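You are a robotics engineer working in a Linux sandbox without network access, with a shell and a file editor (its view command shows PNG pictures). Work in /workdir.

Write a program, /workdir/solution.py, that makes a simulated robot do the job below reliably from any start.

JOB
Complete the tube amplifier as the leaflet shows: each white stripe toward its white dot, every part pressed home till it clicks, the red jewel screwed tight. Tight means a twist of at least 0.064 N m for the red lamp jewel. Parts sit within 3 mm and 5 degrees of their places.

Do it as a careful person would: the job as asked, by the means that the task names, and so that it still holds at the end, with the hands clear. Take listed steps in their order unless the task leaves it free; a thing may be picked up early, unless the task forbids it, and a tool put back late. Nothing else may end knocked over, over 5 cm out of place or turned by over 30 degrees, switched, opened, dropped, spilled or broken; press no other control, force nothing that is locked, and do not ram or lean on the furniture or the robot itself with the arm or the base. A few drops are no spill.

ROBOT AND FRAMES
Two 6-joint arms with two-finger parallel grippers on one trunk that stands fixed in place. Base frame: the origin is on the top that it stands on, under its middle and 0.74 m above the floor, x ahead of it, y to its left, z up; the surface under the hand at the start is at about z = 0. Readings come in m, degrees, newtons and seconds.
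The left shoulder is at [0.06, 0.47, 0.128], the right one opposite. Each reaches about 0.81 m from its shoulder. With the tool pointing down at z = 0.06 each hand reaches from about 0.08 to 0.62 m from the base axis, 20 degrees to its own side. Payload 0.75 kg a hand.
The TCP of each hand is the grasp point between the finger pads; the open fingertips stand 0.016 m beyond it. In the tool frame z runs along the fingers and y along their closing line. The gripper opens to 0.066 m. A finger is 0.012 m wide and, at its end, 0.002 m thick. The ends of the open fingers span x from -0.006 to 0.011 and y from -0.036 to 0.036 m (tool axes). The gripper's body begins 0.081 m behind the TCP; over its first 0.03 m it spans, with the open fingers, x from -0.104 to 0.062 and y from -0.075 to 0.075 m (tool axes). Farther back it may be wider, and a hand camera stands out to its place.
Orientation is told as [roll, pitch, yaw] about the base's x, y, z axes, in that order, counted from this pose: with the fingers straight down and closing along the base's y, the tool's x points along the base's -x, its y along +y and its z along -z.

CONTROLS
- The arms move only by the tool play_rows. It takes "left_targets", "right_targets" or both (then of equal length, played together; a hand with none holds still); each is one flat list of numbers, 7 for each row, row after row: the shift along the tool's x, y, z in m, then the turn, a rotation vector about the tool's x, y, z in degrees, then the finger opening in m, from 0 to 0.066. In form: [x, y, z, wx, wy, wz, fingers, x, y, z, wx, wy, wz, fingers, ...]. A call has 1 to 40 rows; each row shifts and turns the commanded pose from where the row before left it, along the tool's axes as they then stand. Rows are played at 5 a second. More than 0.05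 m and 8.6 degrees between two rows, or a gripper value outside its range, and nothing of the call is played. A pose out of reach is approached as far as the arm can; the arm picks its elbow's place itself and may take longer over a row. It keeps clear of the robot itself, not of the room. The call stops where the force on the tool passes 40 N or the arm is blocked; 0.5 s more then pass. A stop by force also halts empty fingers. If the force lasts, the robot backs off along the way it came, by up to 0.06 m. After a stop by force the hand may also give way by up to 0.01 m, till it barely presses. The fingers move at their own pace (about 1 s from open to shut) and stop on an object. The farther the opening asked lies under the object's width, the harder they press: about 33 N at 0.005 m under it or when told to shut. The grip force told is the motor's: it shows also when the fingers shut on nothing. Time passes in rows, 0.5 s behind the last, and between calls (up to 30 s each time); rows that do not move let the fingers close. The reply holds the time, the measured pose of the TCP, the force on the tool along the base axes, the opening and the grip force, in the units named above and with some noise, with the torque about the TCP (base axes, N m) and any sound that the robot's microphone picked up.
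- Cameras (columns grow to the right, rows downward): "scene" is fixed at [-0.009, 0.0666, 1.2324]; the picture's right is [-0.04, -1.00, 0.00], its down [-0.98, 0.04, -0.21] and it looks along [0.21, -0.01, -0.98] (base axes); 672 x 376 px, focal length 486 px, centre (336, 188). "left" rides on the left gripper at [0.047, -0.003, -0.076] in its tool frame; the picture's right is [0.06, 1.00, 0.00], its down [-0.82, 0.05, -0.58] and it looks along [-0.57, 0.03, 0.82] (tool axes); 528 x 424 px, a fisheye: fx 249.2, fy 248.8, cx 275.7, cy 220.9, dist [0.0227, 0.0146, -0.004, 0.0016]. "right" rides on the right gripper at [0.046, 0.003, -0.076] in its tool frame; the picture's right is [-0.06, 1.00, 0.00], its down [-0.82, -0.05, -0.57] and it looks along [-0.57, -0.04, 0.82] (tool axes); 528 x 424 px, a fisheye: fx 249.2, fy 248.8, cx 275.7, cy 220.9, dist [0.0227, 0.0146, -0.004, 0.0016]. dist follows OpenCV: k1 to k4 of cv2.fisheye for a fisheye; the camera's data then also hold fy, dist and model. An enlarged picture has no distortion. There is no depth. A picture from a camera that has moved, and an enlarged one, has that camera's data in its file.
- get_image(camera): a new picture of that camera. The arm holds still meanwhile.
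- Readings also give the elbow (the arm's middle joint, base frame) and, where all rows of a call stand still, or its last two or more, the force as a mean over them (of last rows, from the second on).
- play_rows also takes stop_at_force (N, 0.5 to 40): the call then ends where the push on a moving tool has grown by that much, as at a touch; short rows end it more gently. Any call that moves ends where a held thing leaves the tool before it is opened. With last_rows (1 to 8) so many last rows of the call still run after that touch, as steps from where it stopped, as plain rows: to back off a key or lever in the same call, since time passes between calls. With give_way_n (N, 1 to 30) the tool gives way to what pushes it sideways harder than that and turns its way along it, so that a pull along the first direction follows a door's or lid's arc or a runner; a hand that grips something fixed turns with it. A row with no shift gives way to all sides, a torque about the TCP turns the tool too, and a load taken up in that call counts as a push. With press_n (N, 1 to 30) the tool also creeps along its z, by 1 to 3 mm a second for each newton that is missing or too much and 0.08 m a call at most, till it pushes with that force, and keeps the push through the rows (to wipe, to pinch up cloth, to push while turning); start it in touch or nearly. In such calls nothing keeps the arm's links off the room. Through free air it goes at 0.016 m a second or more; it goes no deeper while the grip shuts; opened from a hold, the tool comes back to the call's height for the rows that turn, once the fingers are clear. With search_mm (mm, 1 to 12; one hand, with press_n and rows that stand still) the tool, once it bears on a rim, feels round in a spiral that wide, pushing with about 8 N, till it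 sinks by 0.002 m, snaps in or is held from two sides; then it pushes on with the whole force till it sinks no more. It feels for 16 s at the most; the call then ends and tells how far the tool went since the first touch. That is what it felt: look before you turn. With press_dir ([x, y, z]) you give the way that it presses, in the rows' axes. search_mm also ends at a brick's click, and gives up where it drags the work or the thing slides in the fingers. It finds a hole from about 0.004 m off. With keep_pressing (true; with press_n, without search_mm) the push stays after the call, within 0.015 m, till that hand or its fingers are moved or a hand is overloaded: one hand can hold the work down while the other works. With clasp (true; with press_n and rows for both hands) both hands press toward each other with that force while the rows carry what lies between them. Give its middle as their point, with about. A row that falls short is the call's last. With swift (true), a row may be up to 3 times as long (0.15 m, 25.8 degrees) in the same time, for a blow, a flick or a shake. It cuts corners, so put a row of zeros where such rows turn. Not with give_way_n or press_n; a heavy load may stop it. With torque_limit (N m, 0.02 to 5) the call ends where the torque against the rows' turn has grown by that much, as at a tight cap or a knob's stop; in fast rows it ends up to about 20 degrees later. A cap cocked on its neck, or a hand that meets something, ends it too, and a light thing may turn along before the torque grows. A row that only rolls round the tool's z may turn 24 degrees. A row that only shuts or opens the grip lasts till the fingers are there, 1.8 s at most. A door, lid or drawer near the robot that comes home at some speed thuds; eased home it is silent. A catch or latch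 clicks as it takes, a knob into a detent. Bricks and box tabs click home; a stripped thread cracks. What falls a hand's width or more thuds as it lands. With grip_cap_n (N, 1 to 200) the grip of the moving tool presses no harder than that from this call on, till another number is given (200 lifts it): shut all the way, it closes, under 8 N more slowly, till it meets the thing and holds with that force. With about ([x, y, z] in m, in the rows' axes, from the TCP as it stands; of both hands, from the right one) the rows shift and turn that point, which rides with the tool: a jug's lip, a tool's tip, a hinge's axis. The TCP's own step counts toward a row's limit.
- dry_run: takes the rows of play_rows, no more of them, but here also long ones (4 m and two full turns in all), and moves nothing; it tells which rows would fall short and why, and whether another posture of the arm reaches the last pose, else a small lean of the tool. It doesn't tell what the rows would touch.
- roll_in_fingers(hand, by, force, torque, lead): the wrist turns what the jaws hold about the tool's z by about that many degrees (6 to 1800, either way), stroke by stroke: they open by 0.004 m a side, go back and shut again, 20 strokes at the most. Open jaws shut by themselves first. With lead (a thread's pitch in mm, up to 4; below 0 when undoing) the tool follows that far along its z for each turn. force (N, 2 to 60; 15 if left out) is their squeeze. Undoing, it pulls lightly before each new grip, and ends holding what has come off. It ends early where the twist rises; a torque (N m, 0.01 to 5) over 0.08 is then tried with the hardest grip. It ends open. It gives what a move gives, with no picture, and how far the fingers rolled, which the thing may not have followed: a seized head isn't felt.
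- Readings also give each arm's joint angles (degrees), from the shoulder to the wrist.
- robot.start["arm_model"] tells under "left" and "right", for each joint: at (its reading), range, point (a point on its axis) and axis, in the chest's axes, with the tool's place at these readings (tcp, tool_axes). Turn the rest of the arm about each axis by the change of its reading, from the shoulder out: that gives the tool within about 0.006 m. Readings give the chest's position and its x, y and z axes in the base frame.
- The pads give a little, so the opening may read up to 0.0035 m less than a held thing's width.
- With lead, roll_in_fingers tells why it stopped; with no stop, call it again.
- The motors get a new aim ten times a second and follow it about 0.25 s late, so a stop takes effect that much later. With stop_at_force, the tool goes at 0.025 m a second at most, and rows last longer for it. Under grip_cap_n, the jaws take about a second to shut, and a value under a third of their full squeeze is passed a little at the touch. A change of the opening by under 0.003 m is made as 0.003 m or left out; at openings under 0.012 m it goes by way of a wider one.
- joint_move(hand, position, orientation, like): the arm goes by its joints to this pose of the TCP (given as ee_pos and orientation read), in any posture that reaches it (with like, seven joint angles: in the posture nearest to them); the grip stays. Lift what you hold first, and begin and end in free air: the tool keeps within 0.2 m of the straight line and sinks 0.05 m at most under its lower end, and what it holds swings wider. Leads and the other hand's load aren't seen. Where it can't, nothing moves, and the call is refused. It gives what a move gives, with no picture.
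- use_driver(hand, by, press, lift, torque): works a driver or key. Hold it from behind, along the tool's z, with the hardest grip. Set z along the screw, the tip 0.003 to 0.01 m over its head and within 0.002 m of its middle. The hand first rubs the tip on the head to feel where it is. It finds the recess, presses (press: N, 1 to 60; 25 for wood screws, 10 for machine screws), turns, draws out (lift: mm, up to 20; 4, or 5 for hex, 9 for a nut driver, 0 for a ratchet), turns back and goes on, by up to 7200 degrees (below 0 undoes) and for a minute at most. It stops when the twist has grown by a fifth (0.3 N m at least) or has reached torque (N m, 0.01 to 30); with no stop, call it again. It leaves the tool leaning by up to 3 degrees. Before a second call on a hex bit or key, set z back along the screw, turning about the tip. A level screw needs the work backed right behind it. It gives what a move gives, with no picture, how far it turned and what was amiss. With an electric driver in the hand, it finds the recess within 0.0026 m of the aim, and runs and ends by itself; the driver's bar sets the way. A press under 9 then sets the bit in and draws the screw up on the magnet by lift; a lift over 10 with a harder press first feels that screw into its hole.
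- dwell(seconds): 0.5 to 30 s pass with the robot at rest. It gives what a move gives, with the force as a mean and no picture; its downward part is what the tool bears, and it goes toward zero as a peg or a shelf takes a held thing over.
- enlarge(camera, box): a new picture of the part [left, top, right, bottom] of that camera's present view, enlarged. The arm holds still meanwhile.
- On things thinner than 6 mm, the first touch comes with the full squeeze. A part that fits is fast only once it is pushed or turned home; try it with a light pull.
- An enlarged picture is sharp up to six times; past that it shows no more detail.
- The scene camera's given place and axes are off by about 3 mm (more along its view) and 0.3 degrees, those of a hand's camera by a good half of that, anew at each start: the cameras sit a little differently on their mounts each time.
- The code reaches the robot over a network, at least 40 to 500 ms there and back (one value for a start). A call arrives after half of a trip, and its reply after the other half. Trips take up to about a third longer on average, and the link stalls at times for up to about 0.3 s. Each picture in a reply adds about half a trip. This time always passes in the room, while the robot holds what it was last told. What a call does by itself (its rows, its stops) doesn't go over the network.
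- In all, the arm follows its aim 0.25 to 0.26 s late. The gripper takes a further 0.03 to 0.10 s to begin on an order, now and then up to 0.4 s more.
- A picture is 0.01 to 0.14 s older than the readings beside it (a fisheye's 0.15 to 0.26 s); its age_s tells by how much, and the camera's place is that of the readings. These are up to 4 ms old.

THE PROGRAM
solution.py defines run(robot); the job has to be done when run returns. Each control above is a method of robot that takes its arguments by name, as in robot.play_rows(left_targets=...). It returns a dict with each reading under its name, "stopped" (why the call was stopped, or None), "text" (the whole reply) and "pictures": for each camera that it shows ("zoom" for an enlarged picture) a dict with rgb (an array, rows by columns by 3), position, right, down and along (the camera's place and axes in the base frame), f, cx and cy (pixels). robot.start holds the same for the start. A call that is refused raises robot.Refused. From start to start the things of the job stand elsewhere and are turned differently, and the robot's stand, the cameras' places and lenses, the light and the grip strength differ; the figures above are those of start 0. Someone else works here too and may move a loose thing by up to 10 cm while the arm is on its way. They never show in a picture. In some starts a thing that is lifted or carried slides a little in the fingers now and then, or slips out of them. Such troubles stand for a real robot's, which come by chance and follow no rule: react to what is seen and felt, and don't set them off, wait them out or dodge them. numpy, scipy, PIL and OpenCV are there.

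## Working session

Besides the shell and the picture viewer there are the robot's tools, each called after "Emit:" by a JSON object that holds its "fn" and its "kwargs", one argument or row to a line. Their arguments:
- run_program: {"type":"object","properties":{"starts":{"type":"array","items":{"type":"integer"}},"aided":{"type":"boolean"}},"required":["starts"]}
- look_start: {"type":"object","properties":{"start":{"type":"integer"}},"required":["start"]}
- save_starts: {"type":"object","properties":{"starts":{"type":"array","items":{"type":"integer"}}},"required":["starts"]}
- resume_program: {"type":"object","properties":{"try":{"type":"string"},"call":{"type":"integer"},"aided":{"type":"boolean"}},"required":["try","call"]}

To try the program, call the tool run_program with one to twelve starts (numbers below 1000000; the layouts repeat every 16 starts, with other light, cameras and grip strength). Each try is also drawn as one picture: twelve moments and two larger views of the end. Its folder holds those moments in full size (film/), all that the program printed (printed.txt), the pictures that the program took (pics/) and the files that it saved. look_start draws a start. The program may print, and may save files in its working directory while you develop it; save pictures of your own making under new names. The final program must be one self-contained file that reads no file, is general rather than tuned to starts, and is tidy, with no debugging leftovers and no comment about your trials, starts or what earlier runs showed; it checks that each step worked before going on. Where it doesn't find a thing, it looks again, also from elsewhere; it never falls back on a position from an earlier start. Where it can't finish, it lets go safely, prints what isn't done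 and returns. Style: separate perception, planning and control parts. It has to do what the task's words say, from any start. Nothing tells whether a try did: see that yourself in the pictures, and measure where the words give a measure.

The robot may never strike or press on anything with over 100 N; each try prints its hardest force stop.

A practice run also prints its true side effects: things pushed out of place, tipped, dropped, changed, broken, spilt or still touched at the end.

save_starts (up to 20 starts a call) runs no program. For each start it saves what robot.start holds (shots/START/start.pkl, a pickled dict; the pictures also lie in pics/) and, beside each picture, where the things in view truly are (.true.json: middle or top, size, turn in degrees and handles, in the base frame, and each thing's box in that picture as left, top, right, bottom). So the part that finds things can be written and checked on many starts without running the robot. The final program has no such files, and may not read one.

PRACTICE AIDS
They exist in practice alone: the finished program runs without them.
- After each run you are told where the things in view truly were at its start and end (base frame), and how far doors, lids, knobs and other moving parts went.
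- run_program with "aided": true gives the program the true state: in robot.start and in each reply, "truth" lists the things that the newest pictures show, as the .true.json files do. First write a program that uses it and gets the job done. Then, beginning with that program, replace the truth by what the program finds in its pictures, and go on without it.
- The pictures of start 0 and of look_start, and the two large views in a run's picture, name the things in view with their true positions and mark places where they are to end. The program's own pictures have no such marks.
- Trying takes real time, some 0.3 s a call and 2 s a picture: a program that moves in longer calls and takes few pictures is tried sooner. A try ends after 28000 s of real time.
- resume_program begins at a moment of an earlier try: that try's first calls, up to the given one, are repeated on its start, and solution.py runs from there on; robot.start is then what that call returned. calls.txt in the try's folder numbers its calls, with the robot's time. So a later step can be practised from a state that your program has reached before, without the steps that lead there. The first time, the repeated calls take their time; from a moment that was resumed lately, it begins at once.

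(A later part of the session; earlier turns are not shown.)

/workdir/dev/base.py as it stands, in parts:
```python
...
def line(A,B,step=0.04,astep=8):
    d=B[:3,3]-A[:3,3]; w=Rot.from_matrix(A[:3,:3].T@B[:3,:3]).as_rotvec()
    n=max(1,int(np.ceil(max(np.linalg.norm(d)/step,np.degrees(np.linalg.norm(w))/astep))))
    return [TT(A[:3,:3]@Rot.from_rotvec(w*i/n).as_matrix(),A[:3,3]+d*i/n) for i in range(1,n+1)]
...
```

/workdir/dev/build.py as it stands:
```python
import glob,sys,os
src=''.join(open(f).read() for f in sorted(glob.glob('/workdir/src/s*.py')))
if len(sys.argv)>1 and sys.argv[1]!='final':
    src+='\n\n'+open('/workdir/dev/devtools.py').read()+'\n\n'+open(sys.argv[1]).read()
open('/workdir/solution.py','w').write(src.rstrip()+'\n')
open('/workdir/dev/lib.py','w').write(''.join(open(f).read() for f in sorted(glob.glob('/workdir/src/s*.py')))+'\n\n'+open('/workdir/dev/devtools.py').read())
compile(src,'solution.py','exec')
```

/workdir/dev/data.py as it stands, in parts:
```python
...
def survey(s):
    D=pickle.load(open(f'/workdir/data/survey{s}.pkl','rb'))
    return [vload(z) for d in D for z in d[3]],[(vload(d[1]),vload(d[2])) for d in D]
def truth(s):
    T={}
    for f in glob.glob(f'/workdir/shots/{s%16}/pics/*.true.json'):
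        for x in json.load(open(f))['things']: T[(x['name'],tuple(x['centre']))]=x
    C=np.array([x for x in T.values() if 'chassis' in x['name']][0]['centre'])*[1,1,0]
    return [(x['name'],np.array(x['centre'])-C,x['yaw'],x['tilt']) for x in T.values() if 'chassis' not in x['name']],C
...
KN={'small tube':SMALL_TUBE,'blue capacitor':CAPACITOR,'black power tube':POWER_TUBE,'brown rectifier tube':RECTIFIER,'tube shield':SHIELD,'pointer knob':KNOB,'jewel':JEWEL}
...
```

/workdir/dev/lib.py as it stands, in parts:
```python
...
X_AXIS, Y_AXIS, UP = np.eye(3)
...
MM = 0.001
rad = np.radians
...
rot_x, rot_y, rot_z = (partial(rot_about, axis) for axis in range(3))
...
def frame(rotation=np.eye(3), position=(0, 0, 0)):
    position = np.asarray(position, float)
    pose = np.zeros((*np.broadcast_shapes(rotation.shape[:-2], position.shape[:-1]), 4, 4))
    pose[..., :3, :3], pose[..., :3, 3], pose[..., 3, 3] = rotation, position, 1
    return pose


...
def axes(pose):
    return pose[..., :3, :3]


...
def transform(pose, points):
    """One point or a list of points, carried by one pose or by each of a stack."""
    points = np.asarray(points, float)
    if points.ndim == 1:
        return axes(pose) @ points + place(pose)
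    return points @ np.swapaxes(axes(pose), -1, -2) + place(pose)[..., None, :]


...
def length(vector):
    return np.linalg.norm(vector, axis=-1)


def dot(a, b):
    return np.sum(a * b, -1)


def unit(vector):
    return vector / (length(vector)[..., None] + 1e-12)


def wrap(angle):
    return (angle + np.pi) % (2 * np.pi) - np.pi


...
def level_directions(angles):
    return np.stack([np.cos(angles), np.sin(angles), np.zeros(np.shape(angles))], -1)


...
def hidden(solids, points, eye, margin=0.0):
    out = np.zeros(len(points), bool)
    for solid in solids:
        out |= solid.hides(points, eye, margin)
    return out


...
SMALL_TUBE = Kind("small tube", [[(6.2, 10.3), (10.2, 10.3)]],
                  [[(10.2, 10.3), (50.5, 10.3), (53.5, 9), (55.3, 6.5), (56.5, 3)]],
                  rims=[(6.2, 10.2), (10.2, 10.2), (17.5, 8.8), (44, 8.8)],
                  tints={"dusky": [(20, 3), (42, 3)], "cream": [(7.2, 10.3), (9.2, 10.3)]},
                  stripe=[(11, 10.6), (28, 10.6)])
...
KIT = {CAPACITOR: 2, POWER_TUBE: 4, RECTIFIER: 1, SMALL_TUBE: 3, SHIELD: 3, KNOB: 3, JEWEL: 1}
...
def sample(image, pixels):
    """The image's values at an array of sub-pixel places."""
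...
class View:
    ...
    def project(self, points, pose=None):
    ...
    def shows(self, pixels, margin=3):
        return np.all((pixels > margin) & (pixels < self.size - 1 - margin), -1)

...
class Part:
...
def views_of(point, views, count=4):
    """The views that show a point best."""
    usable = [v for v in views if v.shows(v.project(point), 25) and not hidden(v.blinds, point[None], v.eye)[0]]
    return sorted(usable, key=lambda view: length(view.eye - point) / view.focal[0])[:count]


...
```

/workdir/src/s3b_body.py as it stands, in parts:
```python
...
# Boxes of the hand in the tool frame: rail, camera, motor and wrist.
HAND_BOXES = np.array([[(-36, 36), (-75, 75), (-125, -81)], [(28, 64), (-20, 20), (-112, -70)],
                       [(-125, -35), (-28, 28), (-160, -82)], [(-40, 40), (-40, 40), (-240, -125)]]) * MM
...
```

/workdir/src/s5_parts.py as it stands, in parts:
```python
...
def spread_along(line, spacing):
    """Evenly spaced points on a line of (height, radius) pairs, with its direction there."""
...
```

View /workdir/pics/a.png

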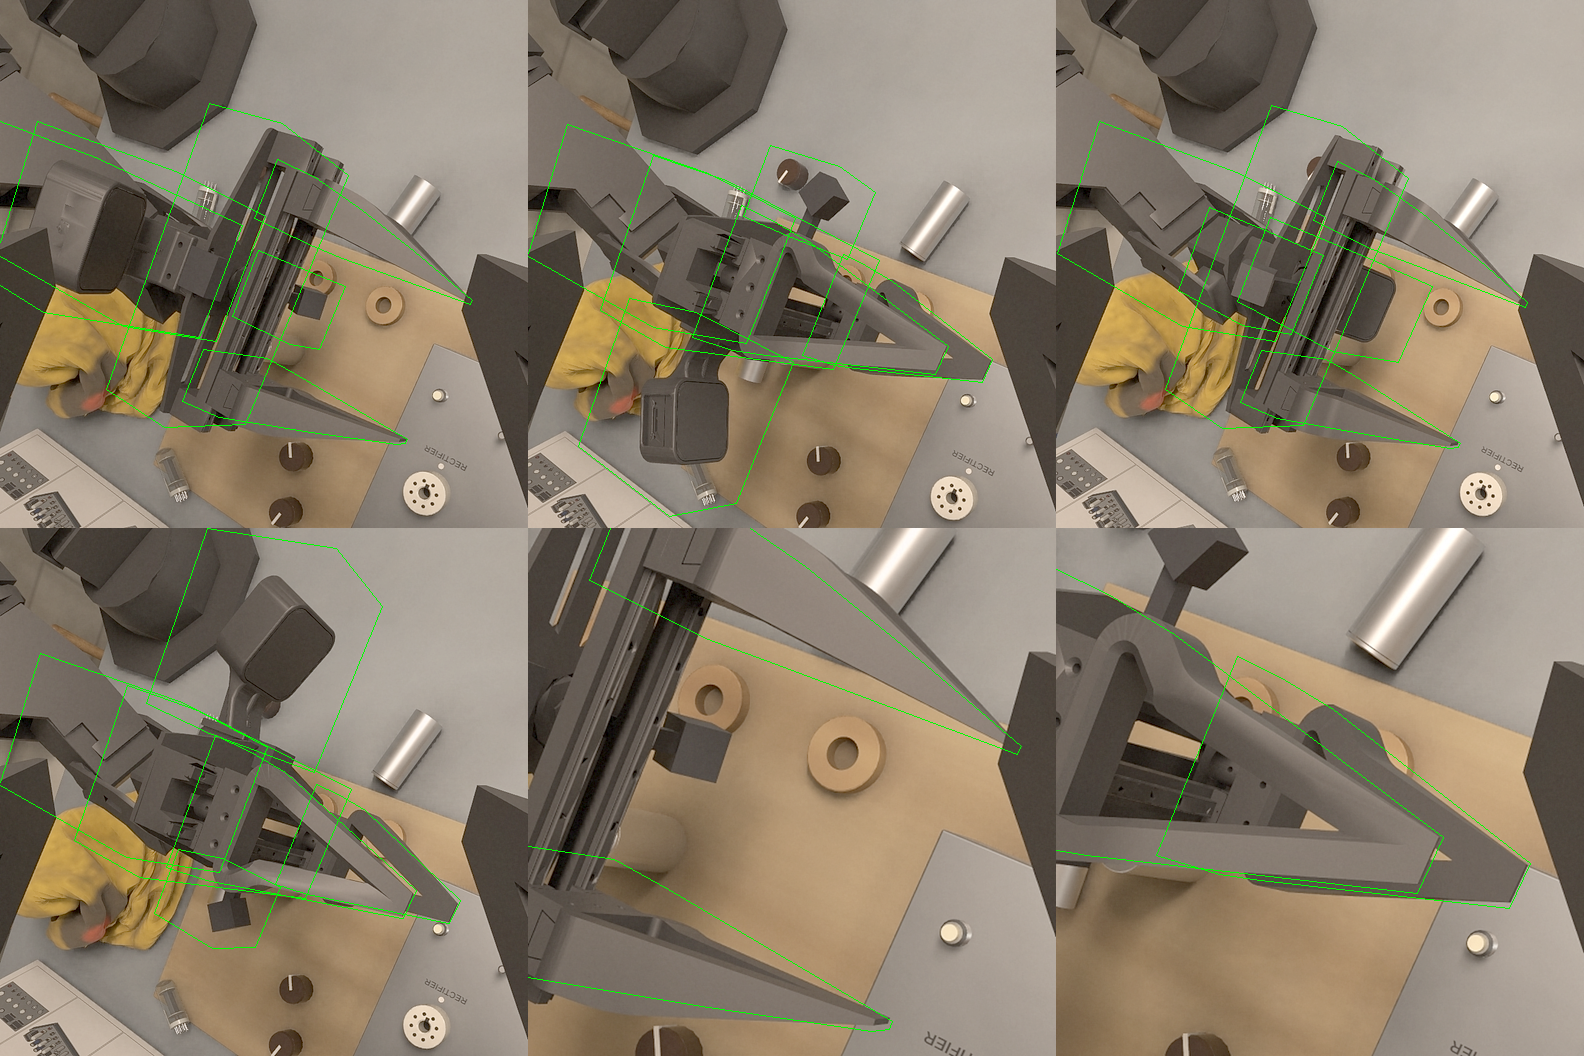

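```bash
cd /workdir; sed -i 's/\[(28, 64), (-20, 20), (-112, -70)\]/[(30, 63), (-16, 16), (-105, -70)]/' src/s3b_body.py
cat >> src/s5_parts.py <<'E'
ROLLS = rad(np.arange(0, 360, 1.5))


def line_contrast(kind, pose, line, view):
    """For every roll: how much a narrow line on the part outshines its sides, and how well it shows."""
    (z, r), (dz, dr) = (x.T for x in spread_along(line, length(line[1] - line[0]) / 7))
    out = level_directions(ROLLS[:, None, None] + np.array([-2.4, -0.8, 0, 0.8, 2.4]) * MM / r[:, None])
    points = transform(pose, (out * r[:, None, None] + UP * z[:, None, None]).reshape(-1, 3)).reshape(out.shape)
    pixels, middles = view.project(points), points[:, :, 2]
    tone = np.log(sample(view.rgb, pixels).mean(-1) + 20)
    contrast = tone[..., 1:4].mean(-1) - 0.7 * tone[..., ::4].max(-1) - 0.3 * tone[..., ::4].min(-1)
    normals = (out[:, :, 2] * dz[:, None] - UP * dr[:, None]) @ axes(pose).T
    weights = np.clip(dot(normals, unit(view.eye - middles)) - 0.15, 0, 0.5) * view.shows(pixels[:, :, 2])
    weights *= ~hidden(view.blinds, middles.reshape(-1, 3), view.eye).reshape(weights.shape)
    return (contrast * weights).sum(1) / (weights.sum(1) + 0.05), 2 * weights.mean(1)


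def stripe_evidence(kind, pose, views):
    """For every roll: how much speaks for the white stripe being there, and how well it showed."""
    total, seen = np.zeros(len(ROLLS)), np.zeros(len(ROLLS))
    for view in views:
        contrast, weight = line_contrast(kind, pose, kind.stripe, view)
        if kind is SMALL_TUBE:
            # A glint on the glass runs on beyond the stripe's end.
            glint = line_contrast(kind, pose, kind.stripe + [19 * MM, 0], view)[0]
            contrast -= np.maximum(glint, 0)
        total, seen = total + contrast * weight, seen + weight
    return total / (seen + 0.15), seen


def rolled_to_stripe(kind, pose, views):
    """The pose rolled so that its x axis faces the stripe, and how clearly the stripe showed."""
    evidence, _ = stripe_evidence(kind, pose, views)
    best = np.argmax(evidence)
    near = np.arange(best - 6, best + 7)
    peak = np.maximum(evidence[near % len(ROLLS)] - 0.4 * evidence[best], 1e-9)
    return pose @ frame(rot_z(peak @ near / peak.sum() * ROLLS[1])), evidence[best]


E
python3 dev/build.py dev/e7.py; cd dev; cat > t19.py <<'E'
from data import *
KK={k.name:k for k in KIT}; res={}; ims=[]
for s in range(16):
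    Z,_=survey(s); T,C=truth(s); F=[Part(KK[n],p,sc) for n,p,sc in pickle.load(open(f'/workdir/data/found{s}.pkl','rb'))]
    for p in F:
        if p.kind.stripe is None: continue
        m=[t for t in T if KN[t[0]] is p.kind and length(t[1]-p.middle)<0.006]
        if not m: continue
        V=views_of(p.middle,Z,6); P,c=rolled_to_stripe(p.kind,p.pose,V)
        up=m[0][3]<20
        err=np.degrees(wrap(np.arctan2(P[1,0],P[0,0])-rad(m[0][2]-90))) if up else np.degrees(np.arccos(P[2,0]))
        res.setdefault((p.kind.name,up),[]).append((round(float(c),2),int(round(err))))
for k,v in res.items(): print(k,sorted(v))
E
python3 t19.py
```

```text
('pointer knob', True) [(0.0, -79), (0.0, -12), (0.0, 0), (0.0, 26), (0.0, 33), (0.0, 55), (0.52, -1), (0.63, -1), (0.65, 3), (0.71, 4), (0.72, -1), (0.72, 6), (0.72, 8), (0.73, 1), (0.76, -2), (0.77, 0), (0.78, 3), (0.78, 3), (0.83, -2), (0.85, -2), (0.85, 0), (0.85, 6), (0.86, -3), (0.86, -1), (0.92, -2), (0.93, -5), (0.99, 2), (1.05, 3), (1.08, 1), (1.11, -1), (1.17, 2)]
('brown rectifier', False) [(0.07, 88), (0.08, 11), (0.08, 80), (0.09, 82), (0.13, 103), (0.15, 80), (0.16, 78), (0.16, 101), (0.22, 93), (0.24, 94), (0.32, 83), (0.4, 79), (0.51, 97), (0.52, 34), (0.72, 34)]
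('black power tube', False) [(0.03, 29), (0.04, 20), (0.04, 23), (0.04, 23), (0.05, 11), (0.05, 29), (0.05, 80), (0.06, 87), (0.09, 10), (0.09, 116), (0.1, 72), (0.1, 106), (0.12, 105), (0.12, 119), (0.13, 91), (0.13, 97), (0.15, 75), (0.15, 93), (0.15, 102), (0.15, 109), (0.16, 113), (0.17, 83), (0.17, 114), (0.18, 108), (0.22, 91), (0.23, 89), (0.26, 91), (0.28, 95), (0.29, 96), (0.33, 54), (0.33, 99), (0.34, 78), (0.36, 96), (0.37, 73), (0.39, 99), (0.4, 95), (0.41, 88), (0.42, 97), (0.43, 86), (0.46, 18), (0.47, 96), (0.51, 95), (0.52, 72), (0.62, 57), (0.62, 75), (0.65, 11), (0.9, 55)]
('black power tube', True) [(0.01, -72), (0.01, -72), (0.01, 4), (0.01, 73), (0.01, 130), (0.01, 135), (0.02, 128), (0.02, 143), (0.02, 145), (0.02, 146), (0.03, 2), (0.04, 2), (0.12, 1), (0.36, 0), (0.37, 0), (0.46, -1), (0.59, 6)]
('small tube', False) [(0.01, 106), (0.02, 74), (0.03, 17), (0.03, 97), (0.04, 47), (0.04, 108), (0.05, 68), (0.08, 73), (0.13, 69), (0.13, 72), (0.14, 35), (0.15, 58), (0.15, 90), (0.16, 79), (0.16, 81), (0.16, 89), (0.17, 63), (0.2, 80), (0.22, 83), (0.23, 74), (0.23, 88), (0.24, 63), (0.26, 77), (0.27, 78), (0.28, 56), (0.29, 72), (0.3, 81), (0.32, 73), (0.34, 63), (0.34, 72), (0.35, 65), (0.36, 61), (0.36, 69), (0.39, 80), (0.4, 71), (0.41, 65), (0.42, 70), (0.43, 72), (0.43, 85), (0.44, 66), (0.45, 94), (0.46, 80), (0.46, 81), (0.5, 60), (0.56, 83), (0.58, 67), (0.72, 34)]
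('pointer knob', False) [(0.0, 116), (0.0, 121)]
('brown rectifier', True) [(0.0, 126)]
```

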